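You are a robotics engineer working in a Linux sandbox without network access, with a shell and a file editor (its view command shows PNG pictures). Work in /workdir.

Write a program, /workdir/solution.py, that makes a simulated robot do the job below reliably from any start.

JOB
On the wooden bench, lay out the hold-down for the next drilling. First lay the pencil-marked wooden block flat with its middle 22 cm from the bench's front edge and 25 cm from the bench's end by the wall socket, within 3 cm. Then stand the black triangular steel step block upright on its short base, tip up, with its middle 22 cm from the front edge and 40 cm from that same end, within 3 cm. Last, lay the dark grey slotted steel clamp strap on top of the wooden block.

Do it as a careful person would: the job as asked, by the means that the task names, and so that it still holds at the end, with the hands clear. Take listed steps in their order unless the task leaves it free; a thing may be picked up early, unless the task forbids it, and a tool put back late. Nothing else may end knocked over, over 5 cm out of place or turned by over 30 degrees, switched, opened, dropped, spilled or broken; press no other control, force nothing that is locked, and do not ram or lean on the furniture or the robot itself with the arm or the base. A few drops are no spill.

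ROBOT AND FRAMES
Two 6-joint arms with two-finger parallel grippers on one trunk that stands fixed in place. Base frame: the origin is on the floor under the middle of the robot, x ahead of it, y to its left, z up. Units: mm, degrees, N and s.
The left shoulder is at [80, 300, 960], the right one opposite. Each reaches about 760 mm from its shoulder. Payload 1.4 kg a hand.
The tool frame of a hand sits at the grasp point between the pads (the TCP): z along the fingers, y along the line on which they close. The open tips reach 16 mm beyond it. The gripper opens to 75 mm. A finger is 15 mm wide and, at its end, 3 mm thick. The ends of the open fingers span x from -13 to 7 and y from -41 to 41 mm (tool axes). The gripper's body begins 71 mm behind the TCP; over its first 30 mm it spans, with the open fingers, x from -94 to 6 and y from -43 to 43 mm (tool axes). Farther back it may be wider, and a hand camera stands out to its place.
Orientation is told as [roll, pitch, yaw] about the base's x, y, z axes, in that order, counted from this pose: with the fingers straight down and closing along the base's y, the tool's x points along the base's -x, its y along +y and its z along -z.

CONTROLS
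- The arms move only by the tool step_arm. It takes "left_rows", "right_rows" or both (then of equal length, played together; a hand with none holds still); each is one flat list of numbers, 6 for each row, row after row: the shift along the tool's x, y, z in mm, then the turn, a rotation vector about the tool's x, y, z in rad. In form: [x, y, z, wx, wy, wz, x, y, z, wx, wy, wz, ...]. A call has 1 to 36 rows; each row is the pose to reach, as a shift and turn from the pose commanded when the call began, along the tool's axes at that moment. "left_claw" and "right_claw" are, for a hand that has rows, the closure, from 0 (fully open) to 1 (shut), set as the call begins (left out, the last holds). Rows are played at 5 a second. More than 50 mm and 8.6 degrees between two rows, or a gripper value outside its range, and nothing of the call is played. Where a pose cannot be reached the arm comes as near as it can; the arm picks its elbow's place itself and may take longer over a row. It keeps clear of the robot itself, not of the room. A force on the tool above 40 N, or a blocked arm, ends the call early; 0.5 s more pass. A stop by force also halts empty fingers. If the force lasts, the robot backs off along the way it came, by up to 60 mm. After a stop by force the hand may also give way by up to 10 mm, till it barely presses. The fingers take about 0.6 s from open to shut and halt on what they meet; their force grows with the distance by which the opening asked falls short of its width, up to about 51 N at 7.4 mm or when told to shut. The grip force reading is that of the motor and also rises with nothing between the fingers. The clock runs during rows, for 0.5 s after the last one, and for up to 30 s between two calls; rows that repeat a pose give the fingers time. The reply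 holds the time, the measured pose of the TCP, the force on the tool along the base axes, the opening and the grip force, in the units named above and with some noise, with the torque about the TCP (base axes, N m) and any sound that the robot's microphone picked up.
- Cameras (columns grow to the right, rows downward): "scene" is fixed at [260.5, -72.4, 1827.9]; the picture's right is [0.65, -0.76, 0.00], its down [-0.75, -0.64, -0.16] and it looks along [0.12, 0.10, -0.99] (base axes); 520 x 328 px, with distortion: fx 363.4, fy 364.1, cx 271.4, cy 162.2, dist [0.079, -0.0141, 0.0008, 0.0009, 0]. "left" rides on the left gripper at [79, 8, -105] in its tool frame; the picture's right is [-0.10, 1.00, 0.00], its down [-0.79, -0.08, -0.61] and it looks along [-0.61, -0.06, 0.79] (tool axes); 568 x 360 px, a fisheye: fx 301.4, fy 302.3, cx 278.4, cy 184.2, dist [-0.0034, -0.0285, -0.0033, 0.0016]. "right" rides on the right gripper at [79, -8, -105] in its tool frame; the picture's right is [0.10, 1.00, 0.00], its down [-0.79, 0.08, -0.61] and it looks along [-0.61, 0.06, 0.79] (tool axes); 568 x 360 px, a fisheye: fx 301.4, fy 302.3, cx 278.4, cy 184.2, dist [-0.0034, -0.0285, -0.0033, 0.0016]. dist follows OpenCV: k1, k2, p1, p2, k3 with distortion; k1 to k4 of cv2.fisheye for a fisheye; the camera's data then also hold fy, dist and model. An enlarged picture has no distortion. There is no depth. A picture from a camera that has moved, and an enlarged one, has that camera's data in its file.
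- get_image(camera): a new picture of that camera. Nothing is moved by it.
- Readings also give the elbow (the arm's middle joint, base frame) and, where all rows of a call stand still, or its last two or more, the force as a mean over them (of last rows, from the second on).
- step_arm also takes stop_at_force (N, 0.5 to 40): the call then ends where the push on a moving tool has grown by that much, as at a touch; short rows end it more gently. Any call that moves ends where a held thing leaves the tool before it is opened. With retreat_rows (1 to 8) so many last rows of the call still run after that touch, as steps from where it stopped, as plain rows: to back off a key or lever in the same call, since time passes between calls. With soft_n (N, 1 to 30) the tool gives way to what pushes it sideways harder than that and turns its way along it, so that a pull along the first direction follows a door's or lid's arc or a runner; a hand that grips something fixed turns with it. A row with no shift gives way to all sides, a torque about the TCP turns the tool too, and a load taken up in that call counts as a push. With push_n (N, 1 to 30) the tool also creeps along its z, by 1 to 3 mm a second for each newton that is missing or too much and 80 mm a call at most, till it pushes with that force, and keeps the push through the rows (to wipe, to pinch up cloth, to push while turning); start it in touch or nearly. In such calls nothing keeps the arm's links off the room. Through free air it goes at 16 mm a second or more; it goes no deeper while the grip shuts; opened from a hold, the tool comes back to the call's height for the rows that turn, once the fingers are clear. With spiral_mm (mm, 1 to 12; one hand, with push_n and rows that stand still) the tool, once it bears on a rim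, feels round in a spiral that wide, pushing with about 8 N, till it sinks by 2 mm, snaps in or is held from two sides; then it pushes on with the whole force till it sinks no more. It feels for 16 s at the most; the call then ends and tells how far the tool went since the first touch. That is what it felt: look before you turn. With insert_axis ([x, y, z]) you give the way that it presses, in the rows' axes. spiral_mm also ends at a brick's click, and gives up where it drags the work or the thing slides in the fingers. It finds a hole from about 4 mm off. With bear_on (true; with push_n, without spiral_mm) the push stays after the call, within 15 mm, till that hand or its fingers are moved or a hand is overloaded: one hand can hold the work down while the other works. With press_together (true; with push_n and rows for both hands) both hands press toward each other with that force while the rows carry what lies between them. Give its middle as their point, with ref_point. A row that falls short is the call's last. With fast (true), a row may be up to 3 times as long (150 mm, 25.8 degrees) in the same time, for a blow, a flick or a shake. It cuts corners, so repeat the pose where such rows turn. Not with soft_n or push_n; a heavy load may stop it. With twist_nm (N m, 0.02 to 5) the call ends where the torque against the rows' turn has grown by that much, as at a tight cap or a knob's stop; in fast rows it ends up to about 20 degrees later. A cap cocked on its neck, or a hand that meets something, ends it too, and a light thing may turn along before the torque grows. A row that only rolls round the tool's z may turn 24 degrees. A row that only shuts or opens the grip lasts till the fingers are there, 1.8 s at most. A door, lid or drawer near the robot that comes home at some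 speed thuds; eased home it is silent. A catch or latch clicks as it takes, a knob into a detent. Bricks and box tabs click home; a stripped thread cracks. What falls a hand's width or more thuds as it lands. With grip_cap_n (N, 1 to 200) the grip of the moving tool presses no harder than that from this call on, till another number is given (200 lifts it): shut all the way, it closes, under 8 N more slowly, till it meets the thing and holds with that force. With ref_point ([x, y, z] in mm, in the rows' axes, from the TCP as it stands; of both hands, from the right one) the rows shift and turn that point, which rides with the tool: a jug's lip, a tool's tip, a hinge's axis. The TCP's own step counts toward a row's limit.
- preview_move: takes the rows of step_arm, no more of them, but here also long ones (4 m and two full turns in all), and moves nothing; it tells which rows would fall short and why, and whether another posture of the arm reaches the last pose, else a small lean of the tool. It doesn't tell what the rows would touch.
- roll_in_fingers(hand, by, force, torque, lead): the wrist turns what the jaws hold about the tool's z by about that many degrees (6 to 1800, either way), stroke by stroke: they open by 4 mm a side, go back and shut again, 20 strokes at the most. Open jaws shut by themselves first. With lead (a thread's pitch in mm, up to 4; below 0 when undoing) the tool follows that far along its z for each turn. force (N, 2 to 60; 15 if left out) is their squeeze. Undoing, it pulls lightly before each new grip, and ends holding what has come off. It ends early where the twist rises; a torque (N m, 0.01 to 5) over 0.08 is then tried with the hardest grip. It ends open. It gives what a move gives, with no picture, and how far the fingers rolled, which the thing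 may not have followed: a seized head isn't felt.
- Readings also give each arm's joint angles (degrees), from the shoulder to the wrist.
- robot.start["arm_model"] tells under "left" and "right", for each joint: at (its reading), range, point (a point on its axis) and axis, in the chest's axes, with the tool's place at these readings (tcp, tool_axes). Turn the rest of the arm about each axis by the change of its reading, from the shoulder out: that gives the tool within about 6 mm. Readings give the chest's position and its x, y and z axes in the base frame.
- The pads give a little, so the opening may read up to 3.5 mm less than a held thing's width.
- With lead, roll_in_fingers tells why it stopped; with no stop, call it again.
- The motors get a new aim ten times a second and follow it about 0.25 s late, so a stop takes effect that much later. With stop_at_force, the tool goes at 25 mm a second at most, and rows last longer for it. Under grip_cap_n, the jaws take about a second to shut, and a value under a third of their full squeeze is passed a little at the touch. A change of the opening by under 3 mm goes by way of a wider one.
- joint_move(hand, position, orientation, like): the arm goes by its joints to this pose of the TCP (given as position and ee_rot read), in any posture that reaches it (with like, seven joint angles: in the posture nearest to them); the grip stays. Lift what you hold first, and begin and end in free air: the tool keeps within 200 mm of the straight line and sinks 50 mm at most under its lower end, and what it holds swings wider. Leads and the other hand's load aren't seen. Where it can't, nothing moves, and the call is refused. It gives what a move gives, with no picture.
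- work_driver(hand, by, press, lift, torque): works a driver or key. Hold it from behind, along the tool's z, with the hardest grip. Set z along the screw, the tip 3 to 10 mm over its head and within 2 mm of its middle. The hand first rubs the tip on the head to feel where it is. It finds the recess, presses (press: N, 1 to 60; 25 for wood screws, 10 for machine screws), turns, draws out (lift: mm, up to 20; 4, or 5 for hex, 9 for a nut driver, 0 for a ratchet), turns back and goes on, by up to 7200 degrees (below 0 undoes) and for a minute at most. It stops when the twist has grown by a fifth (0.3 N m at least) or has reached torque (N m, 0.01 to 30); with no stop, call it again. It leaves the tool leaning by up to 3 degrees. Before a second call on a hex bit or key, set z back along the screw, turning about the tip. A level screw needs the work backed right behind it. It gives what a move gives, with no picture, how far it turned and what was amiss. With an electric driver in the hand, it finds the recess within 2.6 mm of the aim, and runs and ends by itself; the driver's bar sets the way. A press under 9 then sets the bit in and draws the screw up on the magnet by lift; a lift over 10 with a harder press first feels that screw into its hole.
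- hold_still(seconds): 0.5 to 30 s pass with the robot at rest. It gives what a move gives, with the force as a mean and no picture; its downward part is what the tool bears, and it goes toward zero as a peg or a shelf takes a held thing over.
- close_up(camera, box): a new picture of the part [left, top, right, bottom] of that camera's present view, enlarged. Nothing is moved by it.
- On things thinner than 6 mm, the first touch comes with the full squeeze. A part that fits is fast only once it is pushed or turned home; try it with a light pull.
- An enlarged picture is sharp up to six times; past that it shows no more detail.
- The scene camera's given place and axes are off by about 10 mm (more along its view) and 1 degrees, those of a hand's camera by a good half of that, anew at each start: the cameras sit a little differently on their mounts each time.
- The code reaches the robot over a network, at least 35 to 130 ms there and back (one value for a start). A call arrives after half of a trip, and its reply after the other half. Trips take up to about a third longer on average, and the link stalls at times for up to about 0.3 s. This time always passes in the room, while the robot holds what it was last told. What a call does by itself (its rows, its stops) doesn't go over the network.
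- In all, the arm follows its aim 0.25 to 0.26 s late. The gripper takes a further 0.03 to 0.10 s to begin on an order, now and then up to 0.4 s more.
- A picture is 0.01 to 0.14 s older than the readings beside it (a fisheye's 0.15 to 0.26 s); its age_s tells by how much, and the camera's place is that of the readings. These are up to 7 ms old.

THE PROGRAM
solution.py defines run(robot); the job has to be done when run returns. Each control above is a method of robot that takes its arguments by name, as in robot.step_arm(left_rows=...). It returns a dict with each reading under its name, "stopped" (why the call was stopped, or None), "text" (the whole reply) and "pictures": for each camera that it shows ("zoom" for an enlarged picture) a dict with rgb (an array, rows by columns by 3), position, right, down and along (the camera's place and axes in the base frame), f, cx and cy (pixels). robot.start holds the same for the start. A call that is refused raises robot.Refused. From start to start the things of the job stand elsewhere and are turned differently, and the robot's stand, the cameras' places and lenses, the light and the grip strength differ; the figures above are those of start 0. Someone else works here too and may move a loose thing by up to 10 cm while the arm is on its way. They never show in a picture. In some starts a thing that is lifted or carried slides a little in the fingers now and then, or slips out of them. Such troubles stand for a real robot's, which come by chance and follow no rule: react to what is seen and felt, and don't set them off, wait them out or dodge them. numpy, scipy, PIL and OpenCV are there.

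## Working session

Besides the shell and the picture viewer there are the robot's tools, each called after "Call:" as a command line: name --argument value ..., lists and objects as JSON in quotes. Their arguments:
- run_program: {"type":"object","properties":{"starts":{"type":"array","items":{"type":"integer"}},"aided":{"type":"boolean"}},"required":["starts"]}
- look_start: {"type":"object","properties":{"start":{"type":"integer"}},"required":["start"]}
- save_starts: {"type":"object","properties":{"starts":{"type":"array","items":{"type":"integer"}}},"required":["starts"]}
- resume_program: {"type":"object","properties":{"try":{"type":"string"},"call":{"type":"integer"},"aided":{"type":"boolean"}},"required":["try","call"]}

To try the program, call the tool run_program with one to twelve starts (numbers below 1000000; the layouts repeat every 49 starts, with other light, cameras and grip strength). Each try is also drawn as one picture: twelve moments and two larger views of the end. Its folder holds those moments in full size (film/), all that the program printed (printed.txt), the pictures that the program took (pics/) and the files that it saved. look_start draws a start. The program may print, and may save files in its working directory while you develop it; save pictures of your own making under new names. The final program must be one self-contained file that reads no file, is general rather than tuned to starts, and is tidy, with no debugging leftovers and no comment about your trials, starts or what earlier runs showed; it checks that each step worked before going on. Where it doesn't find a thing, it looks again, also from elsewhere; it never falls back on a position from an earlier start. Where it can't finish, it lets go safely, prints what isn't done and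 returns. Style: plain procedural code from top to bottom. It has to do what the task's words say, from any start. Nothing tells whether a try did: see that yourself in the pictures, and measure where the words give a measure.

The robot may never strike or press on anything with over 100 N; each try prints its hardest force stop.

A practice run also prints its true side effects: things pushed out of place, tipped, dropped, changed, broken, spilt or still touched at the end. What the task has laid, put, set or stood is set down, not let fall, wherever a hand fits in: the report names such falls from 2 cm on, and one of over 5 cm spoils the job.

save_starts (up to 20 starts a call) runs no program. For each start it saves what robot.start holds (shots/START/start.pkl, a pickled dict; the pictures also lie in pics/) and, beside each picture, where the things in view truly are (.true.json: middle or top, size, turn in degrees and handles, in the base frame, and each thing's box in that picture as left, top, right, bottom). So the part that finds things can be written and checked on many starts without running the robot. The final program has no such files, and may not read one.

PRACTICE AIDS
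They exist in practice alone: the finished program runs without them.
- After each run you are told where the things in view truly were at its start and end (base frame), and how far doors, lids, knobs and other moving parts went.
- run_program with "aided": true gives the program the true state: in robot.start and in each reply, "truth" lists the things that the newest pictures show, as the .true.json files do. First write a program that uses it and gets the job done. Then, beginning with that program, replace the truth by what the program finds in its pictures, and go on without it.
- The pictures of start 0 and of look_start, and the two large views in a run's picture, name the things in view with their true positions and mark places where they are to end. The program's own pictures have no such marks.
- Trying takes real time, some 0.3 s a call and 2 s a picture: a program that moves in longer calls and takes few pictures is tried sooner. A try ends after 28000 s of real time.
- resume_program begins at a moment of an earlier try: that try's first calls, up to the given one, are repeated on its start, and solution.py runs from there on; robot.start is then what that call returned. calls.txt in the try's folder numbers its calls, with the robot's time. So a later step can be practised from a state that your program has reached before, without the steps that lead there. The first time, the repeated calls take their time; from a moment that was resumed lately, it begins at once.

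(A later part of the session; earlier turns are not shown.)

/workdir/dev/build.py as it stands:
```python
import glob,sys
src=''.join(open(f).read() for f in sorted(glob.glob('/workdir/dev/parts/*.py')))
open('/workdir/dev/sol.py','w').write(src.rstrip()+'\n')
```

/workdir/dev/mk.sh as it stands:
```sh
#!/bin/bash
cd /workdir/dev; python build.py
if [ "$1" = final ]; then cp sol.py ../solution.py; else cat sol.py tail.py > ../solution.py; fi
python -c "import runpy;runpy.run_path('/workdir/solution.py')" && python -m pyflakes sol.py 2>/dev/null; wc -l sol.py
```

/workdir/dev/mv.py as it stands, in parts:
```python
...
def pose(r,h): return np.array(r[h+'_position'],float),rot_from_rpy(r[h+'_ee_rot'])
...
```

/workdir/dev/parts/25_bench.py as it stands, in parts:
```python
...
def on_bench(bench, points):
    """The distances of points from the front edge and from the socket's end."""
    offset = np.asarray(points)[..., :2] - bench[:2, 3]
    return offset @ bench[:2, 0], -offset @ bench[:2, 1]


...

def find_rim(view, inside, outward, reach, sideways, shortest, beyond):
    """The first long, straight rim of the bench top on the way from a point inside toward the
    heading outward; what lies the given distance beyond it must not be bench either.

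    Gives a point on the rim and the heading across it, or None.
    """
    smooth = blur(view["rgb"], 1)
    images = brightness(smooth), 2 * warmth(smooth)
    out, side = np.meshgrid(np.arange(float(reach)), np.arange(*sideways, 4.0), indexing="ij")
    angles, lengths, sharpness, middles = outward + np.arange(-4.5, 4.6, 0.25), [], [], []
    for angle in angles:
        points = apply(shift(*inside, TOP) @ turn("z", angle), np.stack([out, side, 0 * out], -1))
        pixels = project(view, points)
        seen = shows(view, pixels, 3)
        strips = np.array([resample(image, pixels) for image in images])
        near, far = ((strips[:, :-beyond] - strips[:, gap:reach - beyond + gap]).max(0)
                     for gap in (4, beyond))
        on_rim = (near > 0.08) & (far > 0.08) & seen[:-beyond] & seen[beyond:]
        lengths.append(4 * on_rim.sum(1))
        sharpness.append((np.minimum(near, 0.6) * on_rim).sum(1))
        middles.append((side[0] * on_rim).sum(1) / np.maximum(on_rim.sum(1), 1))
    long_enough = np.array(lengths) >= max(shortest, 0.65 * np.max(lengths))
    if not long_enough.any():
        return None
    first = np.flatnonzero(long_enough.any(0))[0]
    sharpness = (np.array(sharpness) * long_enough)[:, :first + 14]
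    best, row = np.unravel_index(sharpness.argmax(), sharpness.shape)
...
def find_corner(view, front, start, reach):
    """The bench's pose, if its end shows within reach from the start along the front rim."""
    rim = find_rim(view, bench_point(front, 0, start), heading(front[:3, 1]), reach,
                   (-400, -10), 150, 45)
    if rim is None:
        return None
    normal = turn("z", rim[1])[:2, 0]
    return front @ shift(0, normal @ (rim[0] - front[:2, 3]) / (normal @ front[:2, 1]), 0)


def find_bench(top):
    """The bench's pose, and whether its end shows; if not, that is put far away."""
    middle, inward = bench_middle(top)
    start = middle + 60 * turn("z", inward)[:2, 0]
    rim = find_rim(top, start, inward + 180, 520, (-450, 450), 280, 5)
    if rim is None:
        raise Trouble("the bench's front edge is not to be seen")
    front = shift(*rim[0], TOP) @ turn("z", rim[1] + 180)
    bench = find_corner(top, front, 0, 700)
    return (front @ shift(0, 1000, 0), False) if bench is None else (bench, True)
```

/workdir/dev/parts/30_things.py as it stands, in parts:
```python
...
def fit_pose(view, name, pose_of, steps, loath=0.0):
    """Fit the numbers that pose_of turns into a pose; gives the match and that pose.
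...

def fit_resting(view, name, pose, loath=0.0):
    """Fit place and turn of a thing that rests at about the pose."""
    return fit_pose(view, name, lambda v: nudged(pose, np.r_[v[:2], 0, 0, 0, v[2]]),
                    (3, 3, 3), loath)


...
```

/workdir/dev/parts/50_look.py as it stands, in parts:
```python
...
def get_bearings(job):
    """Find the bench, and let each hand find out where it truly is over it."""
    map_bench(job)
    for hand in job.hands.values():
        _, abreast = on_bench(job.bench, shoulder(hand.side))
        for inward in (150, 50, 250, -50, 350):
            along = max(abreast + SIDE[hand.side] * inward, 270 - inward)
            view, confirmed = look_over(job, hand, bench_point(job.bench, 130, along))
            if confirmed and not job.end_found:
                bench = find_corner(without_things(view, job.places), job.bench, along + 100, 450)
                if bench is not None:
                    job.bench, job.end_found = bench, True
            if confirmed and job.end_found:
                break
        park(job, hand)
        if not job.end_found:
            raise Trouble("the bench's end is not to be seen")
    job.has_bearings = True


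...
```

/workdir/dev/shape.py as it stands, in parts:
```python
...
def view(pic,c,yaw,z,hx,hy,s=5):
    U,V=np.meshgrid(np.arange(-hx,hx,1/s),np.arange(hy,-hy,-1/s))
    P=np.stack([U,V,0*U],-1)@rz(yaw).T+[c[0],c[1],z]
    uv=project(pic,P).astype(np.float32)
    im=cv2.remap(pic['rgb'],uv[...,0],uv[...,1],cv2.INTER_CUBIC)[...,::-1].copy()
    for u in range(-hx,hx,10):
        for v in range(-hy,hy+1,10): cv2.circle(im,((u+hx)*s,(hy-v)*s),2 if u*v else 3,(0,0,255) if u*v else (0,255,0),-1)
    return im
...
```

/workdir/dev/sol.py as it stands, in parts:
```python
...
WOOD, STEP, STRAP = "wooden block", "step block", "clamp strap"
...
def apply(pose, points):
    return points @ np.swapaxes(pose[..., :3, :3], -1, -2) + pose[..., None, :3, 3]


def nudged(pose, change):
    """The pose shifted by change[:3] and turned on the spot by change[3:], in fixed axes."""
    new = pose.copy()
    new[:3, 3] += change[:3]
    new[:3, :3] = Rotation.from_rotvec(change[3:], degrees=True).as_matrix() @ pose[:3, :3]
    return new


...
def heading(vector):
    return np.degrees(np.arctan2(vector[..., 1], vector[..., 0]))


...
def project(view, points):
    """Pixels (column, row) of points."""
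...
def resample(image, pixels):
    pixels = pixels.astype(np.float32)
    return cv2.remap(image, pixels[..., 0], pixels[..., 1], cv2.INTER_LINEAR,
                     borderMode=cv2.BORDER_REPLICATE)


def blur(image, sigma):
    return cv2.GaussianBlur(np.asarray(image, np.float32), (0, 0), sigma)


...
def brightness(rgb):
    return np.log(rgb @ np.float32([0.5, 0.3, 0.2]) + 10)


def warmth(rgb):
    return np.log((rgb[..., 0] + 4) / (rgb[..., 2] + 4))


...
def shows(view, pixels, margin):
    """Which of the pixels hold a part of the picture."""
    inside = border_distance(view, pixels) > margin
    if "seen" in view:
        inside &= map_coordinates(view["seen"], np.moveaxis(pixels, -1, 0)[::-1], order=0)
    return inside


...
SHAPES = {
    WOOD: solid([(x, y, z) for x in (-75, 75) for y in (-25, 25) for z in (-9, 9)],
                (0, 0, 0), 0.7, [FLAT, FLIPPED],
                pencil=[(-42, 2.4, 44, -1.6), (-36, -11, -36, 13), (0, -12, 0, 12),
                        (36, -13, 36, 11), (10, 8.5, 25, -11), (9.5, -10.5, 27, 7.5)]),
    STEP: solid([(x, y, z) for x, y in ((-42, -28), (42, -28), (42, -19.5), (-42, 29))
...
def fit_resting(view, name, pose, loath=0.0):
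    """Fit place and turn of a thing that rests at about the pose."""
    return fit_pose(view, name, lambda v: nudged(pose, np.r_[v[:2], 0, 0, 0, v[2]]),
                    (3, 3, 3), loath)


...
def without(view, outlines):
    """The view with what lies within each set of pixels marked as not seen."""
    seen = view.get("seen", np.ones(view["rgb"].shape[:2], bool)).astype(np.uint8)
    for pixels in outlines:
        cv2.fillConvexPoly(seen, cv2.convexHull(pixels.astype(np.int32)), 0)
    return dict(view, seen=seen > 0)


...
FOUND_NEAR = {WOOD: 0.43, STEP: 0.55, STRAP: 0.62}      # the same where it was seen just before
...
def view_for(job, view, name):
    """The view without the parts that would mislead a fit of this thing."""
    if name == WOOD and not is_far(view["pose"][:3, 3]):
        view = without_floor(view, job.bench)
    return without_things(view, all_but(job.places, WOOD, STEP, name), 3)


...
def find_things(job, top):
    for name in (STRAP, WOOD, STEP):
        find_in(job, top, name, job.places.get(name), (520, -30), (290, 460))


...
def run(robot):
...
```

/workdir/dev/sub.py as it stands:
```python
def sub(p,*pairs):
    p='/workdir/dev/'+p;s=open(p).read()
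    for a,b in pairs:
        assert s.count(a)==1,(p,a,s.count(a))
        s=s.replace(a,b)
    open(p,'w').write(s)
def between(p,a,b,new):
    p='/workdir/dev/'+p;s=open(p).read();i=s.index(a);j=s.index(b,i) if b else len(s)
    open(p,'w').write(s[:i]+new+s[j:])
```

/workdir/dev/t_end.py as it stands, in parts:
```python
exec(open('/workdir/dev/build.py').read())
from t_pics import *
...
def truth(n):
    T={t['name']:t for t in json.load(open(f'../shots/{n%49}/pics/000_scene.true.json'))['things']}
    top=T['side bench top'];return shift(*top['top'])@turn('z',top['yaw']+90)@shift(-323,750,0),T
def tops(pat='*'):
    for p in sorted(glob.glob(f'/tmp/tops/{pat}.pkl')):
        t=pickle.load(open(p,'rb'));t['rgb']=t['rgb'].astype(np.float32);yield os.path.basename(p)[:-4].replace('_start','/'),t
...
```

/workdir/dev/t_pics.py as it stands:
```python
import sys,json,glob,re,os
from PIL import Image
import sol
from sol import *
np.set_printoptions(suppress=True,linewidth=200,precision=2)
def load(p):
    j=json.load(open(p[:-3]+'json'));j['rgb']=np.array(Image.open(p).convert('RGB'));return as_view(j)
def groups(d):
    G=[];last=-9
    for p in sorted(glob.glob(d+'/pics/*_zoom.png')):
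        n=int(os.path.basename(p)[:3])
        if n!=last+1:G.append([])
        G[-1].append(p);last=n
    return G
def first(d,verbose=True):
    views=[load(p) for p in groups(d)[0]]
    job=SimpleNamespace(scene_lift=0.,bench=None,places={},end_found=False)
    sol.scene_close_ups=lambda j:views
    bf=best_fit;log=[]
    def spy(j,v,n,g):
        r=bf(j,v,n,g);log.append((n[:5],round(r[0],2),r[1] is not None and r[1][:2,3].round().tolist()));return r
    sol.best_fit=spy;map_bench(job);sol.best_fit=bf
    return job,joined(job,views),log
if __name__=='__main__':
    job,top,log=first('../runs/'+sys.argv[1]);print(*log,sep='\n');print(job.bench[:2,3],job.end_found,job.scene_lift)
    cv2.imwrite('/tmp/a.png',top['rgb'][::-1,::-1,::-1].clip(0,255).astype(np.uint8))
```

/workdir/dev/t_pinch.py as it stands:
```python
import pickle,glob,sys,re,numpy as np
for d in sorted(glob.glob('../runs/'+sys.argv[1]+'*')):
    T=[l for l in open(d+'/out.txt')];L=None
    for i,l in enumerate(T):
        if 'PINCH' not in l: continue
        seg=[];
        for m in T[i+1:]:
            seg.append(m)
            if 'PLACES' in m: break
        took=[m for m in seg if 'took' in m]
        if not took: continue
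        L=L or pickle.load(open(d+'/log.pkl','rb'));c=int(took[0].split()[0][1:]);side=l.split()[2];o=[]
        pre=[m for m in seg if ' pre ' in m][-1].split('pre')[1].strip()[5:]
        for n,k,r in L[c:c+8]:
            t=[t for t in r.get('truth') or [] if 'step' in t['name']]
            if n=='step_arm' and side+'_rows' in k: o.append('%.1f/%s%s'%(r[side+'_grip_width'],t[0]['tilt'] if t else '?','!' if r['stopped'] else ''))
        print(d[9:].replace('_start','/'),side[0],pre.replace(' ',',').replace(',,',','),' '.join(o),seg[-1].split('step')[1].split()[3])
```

```bash
cd /workdir/dev; cat > /tmp/e.py <<'E'
import sys; sys.path.insert(0,'/workdir/dev')
from sub import sub
sub('parts/25_bench.py',
('''def find_rim(view, inside, outward, reach, sideways, shortest, beyond):
    """The first long, straight rim of the bench top on the way from a point inside toward the
    heading outward; what lies the given distance beyond it must not be bench either.
''','''def find_rim(view, inside, outward, reach, sideways, shortest, beyond, least):
    """The first long, straight rim of the bench top on the way from a point inside toward the
    heading outward. At each of the distances beyond it, of which the first must be in sight, the
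    picture must differ from the bench by the least contrast.
'''),
('''        near, far = ((strips[:, :-beyond] - strips[:, gap:reach - beyond + gap]).max(0)
                     for gap in (4, beyond))
        on_rim = (near > 0.08) & (far > 0.08) & seen[:-beyond] & seen[beyond:]
''','''        near, *far = ((strips[:, :rows] - strips[:, past:rows + past]).max(0)
                      for past in (4, *beyond))
        on_rim = (near > 0.08) & (np.min(far, 0) > least) & seen[:rows] & seen[beyond[0]:][:rows]
'''),
('''    angles, lengths, sharpness, middles = outward''','''    rows = reach - max(beyond)
    angles, lengths, sharpness, middles = outward'''),
('''    """The bench's pose, if its end shows within reach from the start along the front rim."""
''','''    """The bench's pose, if its end shows within reach from the start along the front rim. What
    lies past the end must be unlike the bench, and wider than any of the things."""
'''),
("(-400, -10), 150, 45)","(-400, -10), 150, (45, 65), 0.15)"),
("(-450, 450), 280, 5)","(-450, 450), 280, (5,), 0.08)"),
("find_corner(top, front, 0, 700)","find_corner(top, front, 0, 720)"))
sub('parts/50_look.py',("along + 100, 450)","along + 100, 470)"))
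E
python /tmp/e.py; cat > t_end2.py <<'E'
from t_end import *
n=0
for tag,t in tops(sys.argv[1]):
    B,T=truth(t['start'])
    try: b,f=find_bench(t)
    except Trouble: print(tag,'NOFRONT',end=' | ');continue
    d,a=on_bench(b,B[:3,3]);n+=1
    if not f: print(tag,'--',end=' | ')
    elif abs(a)>35 or abs(d)>35: print(tag,'BAD %.0f %.0f'%(d,a),end=' | ')
print(n)
E
python t_end2.py '0*' > /tmp/o1 & sleep 2; python t_end2.py 's*' > /tmp/o2; wait; cat /tmp/o1 /tmp/o2
cat > t_bear.py <<'E'
exec(open('/workdir/dev/build.py').read())
from t_pics import *
import pickle
class Stop(BaseException): pass
class Fake:
    class Refused(Exception): pass
    def __init__(s,L): s.start=L[0][2];s.it=iter(L[1:])
    def __getattr__(s,n):
        def f(**k):
            m,_,r=next(s.it);assert m==n,(m,n);return r
        return f
gb=sol.get_bearings
def g(job): gb(job);print(job.bench[:2,3],'%.1f'%heading(job.bench[:3,0]));raise Stop
sol.get_bearings=g
for d in sys.argv[1:]:
    d='../runs/'+d;print([l for l in open(d+'/out.txt') if ' bench ' in l][0].strip(),end=' -> ')
    try: sol.run(Fake(pickle.load(open(d+'/log.pkl','rb'))))
    except Stop: pass
    except AssertionError as e: print('diverged',e)
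E
python t_bear.py 019_start5 022_start10 022_start13 024_start36
```

```text
007/23 -- | 007/5 -- | 016/5 -- | 017/5 -- | 019/5 -- | 022/10 -- | 022/13 -- | 024/36 -- | 80
s10 -- | s13 -- | s18 BAD 19 -35 | s23 -- | s29 BAD 37 42 | s36 -- | s5 -- | s8 -- | 53
#22 bench [384.7 294.4] -0.8 lift -17 -> diverged ('close_up', 'hold_still')
#25 bench [368.9 351.6] 1.2 lift -16 -> [368.88 350.63] 1.2
#24 bench [365.4 256.8] 0.9 lift 13 -> [365.34 257.79] 0.9
#25 bench [415.1 310.6] 0.1 lift -18 -> [415.06 311.63] 0.1
```

```bash
cd /workdir/dev; cat > t_col.py <<'E'
from t_pics import *
import pickle
def tint(view,name,pose):
    own=~without(dict(view,seen=np.ones(view['rgb'].shape[:2],bool)),[project(view,apply(pose,0.8*SHAPES[name].outline))])['seen']
    seen=view.get('seen',True)
    rgb=blur(view['rgb'],1);w=warmth(rgb);b=brightness(rgb)
    ring=~without(dict(view,seen=np.ones(view['rgb'].shape[:2],bool)),[project(view,apply(pose,SHAPES[name].outline+40*np.sign(SHAPES[name].outline)))])['seen']&seen
    if not (own&seen).any(): return np.nan,np.nan,np.nan,np.nan
    return np.median(w[own&seen]),np.percentile(w[ring],80),np.percentile(w[seen],80),np.median(b[own&seen])-np.percentile(b[ring],80)
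R={}
for d in sorted(glob.glob('../runs/02[1-4]*')):
    for s in pickle.load(open(d+'/st.pkl','rb')):
        if s['tag']!='pre': continue
        v=dict(s['view'],rgb=s['view']['rgb'].astype(np.float32));n=s['name']
        job=SimpleNamespace(bench=s['bench'],places=s['places'])
        m,P=fit_resting(view_for(job,v,n),n,s['expected'],0.001)
        if m>FOUND_NEAR[n]: R.setdefault(n,[]).append(tint(v,n,P))
for n,r in R.items():
    r=np.array(r);print(n,len(r))
    for k,x in (('own',r[:,0]),('ring',r[:,1]),('own-ring',r[:,0]-r[:,1]),('own-all',r[:,0]-r[:,2]),('bright',r[:,3])): print('  ',k,np.percentile(x,(0,2,50,98,100)))
v=load('../runs/025_start146/pics/059_right.png');w=warmth(blur(v['rgb'],1));print(np.percentile(w,(2,10,30,50,80,95)))
E
python t_col.py
```

```text
wooden block 103
   own [0.12 0.15 0.27 0.38 0.38]
   ring [0.2  0.23 0.36 0.46 0.47]
   own-ring [-0.11 -0.11 -0.09 -0.06 -0.05]
   own-all [-0.08 -0.08 -0.06 -0.04 -0.04]
   bright [-0.49 -0.45 -0.23 -0.06 -0.01]
step block 184
   own [-0.15 -0.07  0.07  0.31  0.37]
   ring [0.15 0.23 0.34 0.51 0.53]
   own-ring [-0.38 -0.37 -0.28  0.    0.07]
   own-all [-0.36 -0.36 -0.24  0.05  0.08]
   bright [-1.54 -1.46 -1.17 -0.84 -0.81]
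clamp strap 155
   own [-0.07 -0.04  0.08  0.25  0.26]
   ring [0.22 0.22 0.34 0.51 0.54]
   own-ring [-0.3  -0.29 -0.26 -0.18 -0.04]
   own-all [-0.29 -0.28 -0.25 -0.16 -0.03]
   bright [-1.23 -1.03 -0.86 -0.55 -0.46]
[-0.89 -0.7   0.03  0.18  0.36  0.38]
```

```bash
cd /workdir/dev; cat > /tmp/e.py <<'E'
import sys; sys.path.insert(0,'/workdir/dev')
from sub import sub
sub('parts/30_things.py',
('''def fit_resting(view, name, pose, loath=0.0):
    """Fit place and turn of a thing that rests at about the pose."""
    return fit_pose(view, name, lambda v: nudged(pose, np.r_[v[:2], 0, 0, 0, v[2]]),
                    (3, 3, 3), loath)
''','''def coolness(view, name, pose):
    """How much less warm than the bench the picture is inside the thing's outline."""
    pixels = project(view, apply(pose, 0.75 * SHAPES[name].outline))
    pixels = pixels[shows(view, pixels, 0)]
    if not len(pixels):
        return np.inf
    coarse = cv2.resize(view["rgb"], None, fx=0.125, fy=0.125, interpolation=cv2.INTER_AREA)
    return np.percentile(warmth(coarse), 92) - np.median(warmth(resample(view["rgb"], pixels[None])))


def fit_resting(view, name, pose, loath=0.0):
    """Fit place and turn of a thing that rests at about the pose; the wrong colour is no match."""
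    match, fitted = fit_pose(view, name, lambda v: nudged(pose, np.r_[v[:2], 0, 0, 0, v[2]]),
                             (3, 3, 3), loath)
    return match * (coolness(view, name, fitted) < (0.22 if name == WOOD else 0.62)), fitted
'''))
E
python /tmp/e.py; cat > t_col2.py <<'E'
from t_end import *
R={}
if sys.argv[1]=='hand':
  for d in sorted(glob.glob('../runs/02[1-4]*')):
    for s in pickle.load(open(d+'/st.pkl','rb')):
        if s['tag']!='pre': continue
        v=dict(s['view'],rgb=s['view']['rgb'].astype(np.float32));n=s['name']
        job=SimpleNamespace(bench=s['bench'],places=s['places']);v=view_for(job,v,n);E=s['expected']
        m,P=fit_pose(v,n,lambda x:nudged(E,np.r_[x[:2],0,0,0,x[2]]),(3,3,3),0.001)
        if m>FOUND_NEAR[n]: R.setdefault(n,[]).append(coolness(v,n,P))
else:
  for tag,t in tops('02[2-5]*'):
    job=SimpleNamespace(places={});job.bench,_=find_bench(t);find_things(job,t)
    if len(job.places)<3: print(tag,list(job.places))
    for n,P in job.places.items(): R.setdefault(n,[]).append(coolness(t,n,P))
for n,r in R.items(): print(sys.argv[1],n,len(r),np.percentile(r,(0,2,50,98,100)))
E
python build.py; python t_col2.py hand > /tmp/o1 & sleep 2; python t_col2.py top > /tmp/o2; wait; cat /tmp/o1 /tmp/o2; python t_pics.py 025_start146
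```

```text
hand wooden block 103 [0.06 0.07 0.09 0.1  0.11]
hand step block 184 [-0.03  0.01  0.27  0.33  0.34]
hand clamp strap 155 [0.13 0.2  0.27 0.31 0.31]
top clamp strap 48 [0.2  0.23 0.27 0.3  0.3 ]
top wooden block 48 [0.05 0.05 0.08 0.12 0.13]
top step block 48 [0.3  0.31 0.34 0.37 0.37]
('clamp', np.float64(0.92), [410.0, -285.0])
('woode', np.float64(0.84), [512.0, 133.0])
('step ', np.float64(0.98), [418.0, -86.0])
('clamp', np.float64(0.94), [410.0, -289.0])
('woode', np.float64(0.92), [514.0, 136.0])
('step ', np.float64(0.99), [418.0, -87.0])
[354.87 250.18] True 17.03541540677236
```

View /workdir/runs/025_start109/film.png

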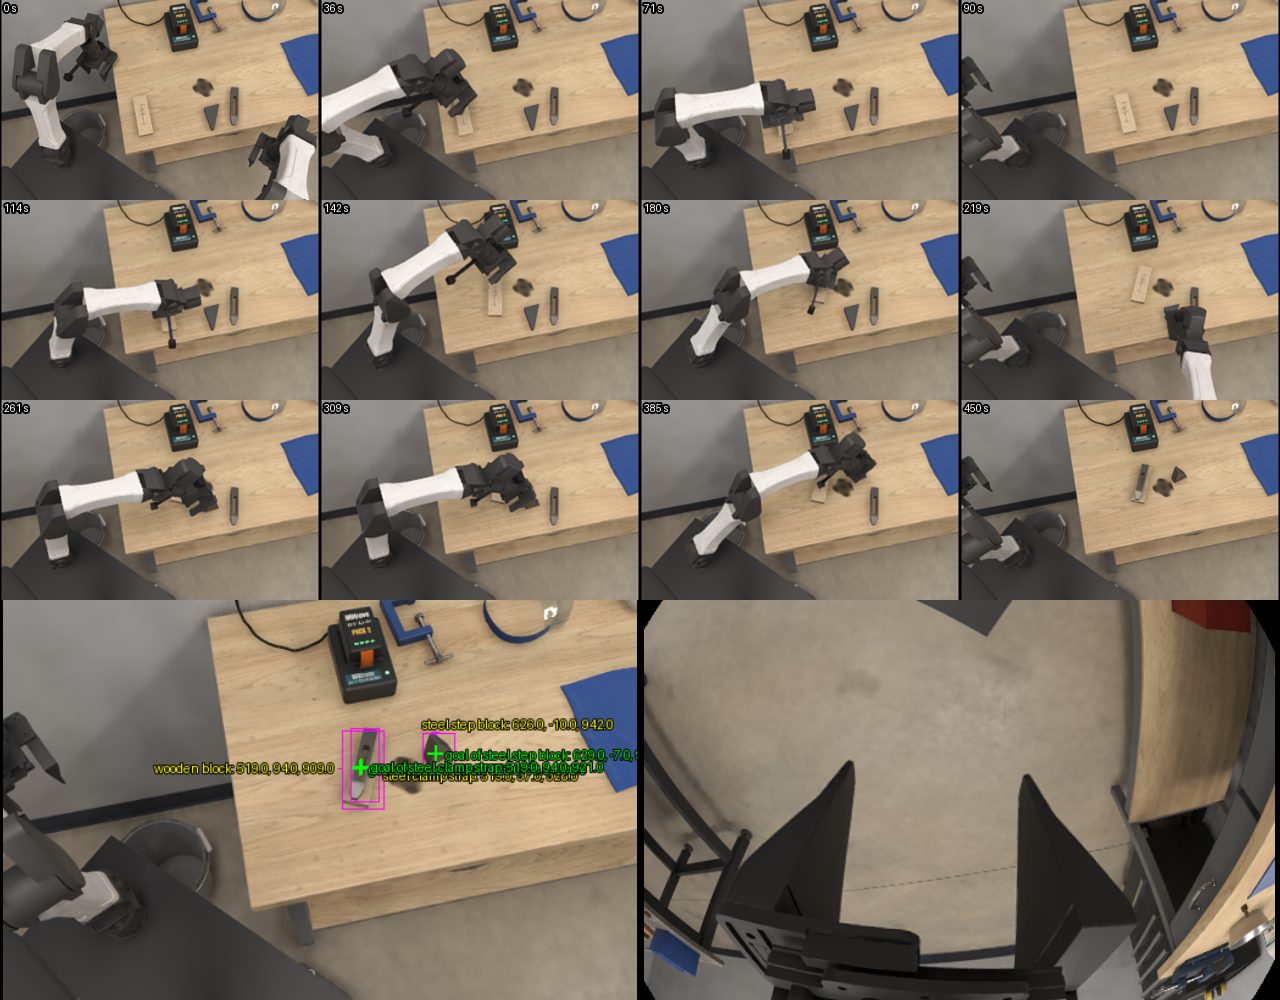

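```bash
cd /workdir/dev; awk 'length>100{print FILENAME": "FNR": "length}' parts/*.py; python - <<'E'
from sub import sub
sub('parts/30_things.py',("""    return np.percentile(warmth(coarse), 92) - np.median(warmth(resample(view["rgb"], pixels[None])))
""","""    inside = resample(view["rgb"], pixels[None])
    return np.percentile(warmth(coarse), 92) - np.median(warmth(inside))
"""))
E
./mk.sh
```

```text
parts/30_things.py: 144: 101
1564 sol.py
```

Call:
run_program --starts '[146,109,121]' --aided true

```text
start 146: the program ran to its end; ended at 289 s after 161 calls; force stops 0; side effects: none; picture: runs/026_start146/film.png
truly, at the start (base frame, mm): wooden block middle [526.0, 134.0, 909.0], turned 0.0 degrees; side bench top top [693.0, -500.0, 900.0], turned -90.0 degrees; steel step block middle [428.0, -87.0, 913.0], turned -176.0 degrees; steel clamp strap middle [418.0, -290.0, 910.0], turned 99.0 degrees; left side bench drawer middle [566.0, -171.0, 778.0], slid to 0.0 (shut 0.0, open 415.0); microfibre cloth middle [570.0, -558.0, 903.0], its own corners [[451.0, -692.0, 903.0], [694.0, -679.0, 904.0], [684.0, -433.0, 903.0], [440.0, -445.0, 904.0]], 100% lying open
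truly, at the end (base frame, mm): wooden block middle [592.0, 1.0, 909.0], turned 0.0 degrees; side bench top top [693.0, -500.0, 900.0], turned -90.0 degrees; steel step block middle [587.0, -157.0, 942.0], turned -129.0 degrees; steel clamp strap middle [589.0, 1.0, 928.0], turned 90.0 degrees; spare cap screw middle [468.0, -740.0, 916.0], turned 0.0 degrees; microfibre cloth middle [570.0, -558.0, 903.0], its own corners [[451.0, -692.0, 903.0], [694.0, -679.0, 904.0], [684.0, -433.0, 903.0], [440.0, -445.0, 904.0]], 100% lying open
truly, parts that move: left side bench drawer slides from 0 (shut) to 415 (open) mm: 0 at the start, 0 to 0 on the way, 0 at the end; pack two catch turns from 0 (shut) to 9 (open) degrees: -0 at the start, -0 to -0 on the way, -0 at the end; g clamp screw turns from 5000 (shut) to 0 (open) degrees: -0 at the start, -0 to -0 on the way, -0 at the end; g clamp pad slides from -25 (shut) to 42 (open) mm: -0 at the start, -0 to -0 on the way, -0 at the end

start 109: the program ran to its end; ended at 298 s after 174 calls; force stops 0; side effects: none; picture: runs/026_start109/film.png
truly, at the start (base frame, mm): wooden block middle [336.0, 146.0, 909.0], turned 45.0 degrees; side bench top top [950.0, -182.0, 900.0], turned -45.0 degrees; steel step block middle [471.0, -77.0, 913.0], turned -131.0 degrees; steel clamp strap middle [548.0, -114.0, 910.0], turned 117.0 degrees; battery charger cord middle [701.0, 428.0, 936.0]; left side bench drawer middle [628.0, -39.0, 778.0], slid to 0.0 (shut 0.0, open 415.0); pack two catch middle [695.0, 200.0, 973.0], turned to -0.0 degrees (shut 0.0, open 9.0); battery charger middle [720.0, 225.0, 929.0], turned -45.0 degrees; drill battery middle [734.0, 239.0, 975.0], turned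 -45.0 degrees
truly, at the end (base frame, mm): wooden block middle [519.0, 92.0, 909.0], turned 20.0 degrees; side bench top top [950.0, -182.0, 900.0], turned -45.0 degrees; steel step block middle [627.0, -13.0, 942.0], turned -96.0 degrees; steel clamp strap middle [521.0, 95.0, 928.0], turned 110.0 degrees
truly, parts that move: left side bench drawer slides from 0 (shut) to 415 (open) mm: 0 at the start, 0 to 0 on the way, 0 at the end; pack two catch turns from 0 (shut) to 9 (open) degrees: -0 at the start, -0 to -0 on the way, -0 at the end; g clamp screw turns from 5000 (shut) to 0 (open) degrees: -0 at the start, -0 to -0 on the way, -0 at the end; g clamp pad slides from -25 (shut) to 42 (open) mm: -0 at the start, -0 to -0 on the way, -0 at the end

start 121: the program ran to its end; ended at 256 s after 147 calls; force stops 0; side effects: none; picture: runs/026_start121/film.png
truly, at the start (base frame, mm): wooden block middle [479.0, 83.0, 909.0], turned 0.0 degrees; side bench top top [693.0, -450.0, 900.0], turned -90.0 degrees; steel step block middle [428.0, -37.0, 913.0], turned -176.0 degrees; steel clamp strap middle [442.0, -255.0, 910.0], turned -150.0 degrees; microfibre cloth middle [570.0, -508.0, 903.0], its own corners [[451.0, -642.0, 903.0], [694.0, -629.0, 904.0], [684.0, -383.0, 903.0], [440.0, -395.0, 904.0]], 100% lying open; left side bench drawer middle [566.0, -121.0, 778.0], slid to 0.0 (shut 0.0, open 415.0); spare cap screw middle [468.0, -690.0, 916.0], turned 0.0 degrees
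truly, at the end (base frame, mm): wooden block middle [588.0, 47.0, 909.0], turned 6.0 degrees; side bench top top [693.0, -450.0, 900.0], turned -90.0 degrees; steel step block middle [584.0, -99.0, 942.0], turned 92.0 degrees; steel clamp strap middle [587.0, 50.0, 928.0], turned -79.0 degrees; spare cap screw middle [468.0, -690.0, 916.0], turned 0.0 degrees; microfibre cloth middle [570.0, -508.0, 903.0], its own corners [[451.0, -642.0, 903.0], [694.0, -629.0, 904.0], [684.0, -383.0, 903.0], [440.0, -395.0, 904.0]], 100% lying open
truly, parts that move: left side bench drawer slides from 0 (shut) to 415 (open) mm: 0 at the start, 0 to 0 on the way, 0 at the end; pack two catch turns from 0 (shut) to 9 (open) degrees: -0 at the start, -0 to -0 on the way, -0 at the end; g clamp screw turns from 5000 (shut) to 0 (open) degrees: -0 at the start, -0 to -0 on the way, -0 at the end; g clamp pad slides from -25 (shut) to 42 (open) mm: -0 at the start, -0 to -0 on the way, -0 at the end
```

```bash
cd /workdir/runs; grep Trouble 026*/out.txt | cut -c1-130; cd ../dev; python t_pinch.py 026; cd ../runs; for s in 109 121 112; do echo == $s; python - <<E
import re
L=[l.split() for l in open('025_start$s/calls.txt')]
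o=[];prev=0
for l in L:
    t=float(l[1]);n=l[3]
    k={'step_arm':'%.0f'%(t-prev),'close_up':'z','get_image':'i','hold_still':'h','joint_move':'J'}[n];prev=t
    o.append(k)
print(re.sub(r'( z)+','\nZ',' '.join(o)))
E
done
```

```text
026_start109/out.txt:Trouble: stopped in row 11 (left hand): the held thing left the tool; the commanded pose is now the measured 
026_start109/out.txt:Trouble: stopped in row 14 (right hand): the held thing left the tool; the commanded pose is now the measured
026_start146/out.txt:Trouble: the step block is no longer where it was
26/109 r [,0.2,0.4,-0.1] 22.2/90 24.2/90 24.2/90 22.2/90 22.2/82 17.0/0! 16.8/1 r2
26/121 l [0.7,0.4,0.1] 22.3/90 24.2/90 24.2/90 22.3/90 22.3/80 22.0/43 22.0/12 22.0/12 r2
26/146 r [,0.7,-1.,,0.1] 22.2/90 24.2/90 24.2/90 22.2/90 22.1/84 22.1/19 22.1/1 22.1/2 r2
== 109
1 2 5 J 1 2 5 J h
Z 16 h i 8 8 h i 10 7 h i 3 2 h i h 2 2 2 5 J
Z 11 h i 3 2 h i 2 2 2 3 h 2 2 2 7 J
Z 10 h i 9 8 h i 4 2 h i 2 1 1 2 2 2 2 2 2 2 2 h 7 J
Z 10 h i 3 2 h i 2 4 2 2 2 2 4 h 2 3 2 2 8 J
Z 12 h i 3 2 1 h i 2 1 2 2 1 2 h 2 2 2 8 1 J
Z 14 h i 3 2 h i 2 1 1 2 2 1 4 h 2 2 2 8 1 J
Z 14 h i 3 2 h i 2 1 2 2 1 2 1 1 1 2 2 2 2 2 h 8 1 J
Z 9 h i 3 2 1 h i 2 2 2 5 1 2 2 2 2 2 h 8 1 J
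Z
== 121
1 2 5 J 1 2 5 J h
Z 15 h i 8 6 h i 7 7 h i h 6
Z 9 h i 3 2 h i 2 2 2 3 h 2 2 2 6 J
Z 10 h i 9 6 h i 3 2 h i 2 2 2 h 2 2 2 6 J
Z 7 h i 8 6 h i 3 2 h i 2 2 2 1 3 h 2 2 2 7 J
Z 9 h i 9 7 h i 3 2 h i 2 1 2 2 1 3 1 2 2 2 2 2 h 8 J
Z 10 h i 3 2 h i 2 4 2 2 2 2 3 2 2 2 2 2 h 8 J
Z 10 2 h i 3 2 1 h i 2 1 2 2 8 2 1 1 2 2 2 2 2 h 7 J
Z 7 h i 3 2 h i 2 2 2 8 1 1 2 2 2 2 2 h 8 1 J
Z
== 112
1 2 5 J 1 2 5 J h
Z 15 h i 8 6 h i 8 6 h i 3 2 h i 2 2 2 1 3 1 1 1 2 2 2 2 2 h 8 J
Z 10 h i 3 2 h i 2 1 5 2 2 2 2 3 2 h 2 2 2 8 J
Z 10 2 h i 3 2 1 1 h i 2 2 2 1 1 1 1 8 1 1 1 1 1 2 2 2 3 2 h 7 J
Z 9 h i 3 2 1 h i 2 1 1 1 2 2 1 8 2 1 2 2 2 2 2 h 8 1 J
Z
```

```bash
cd /workdir/dev; ./mk.sh final; awk 'length>100' sol.py | wc -l
```

```text
1564 sol.py
0
```

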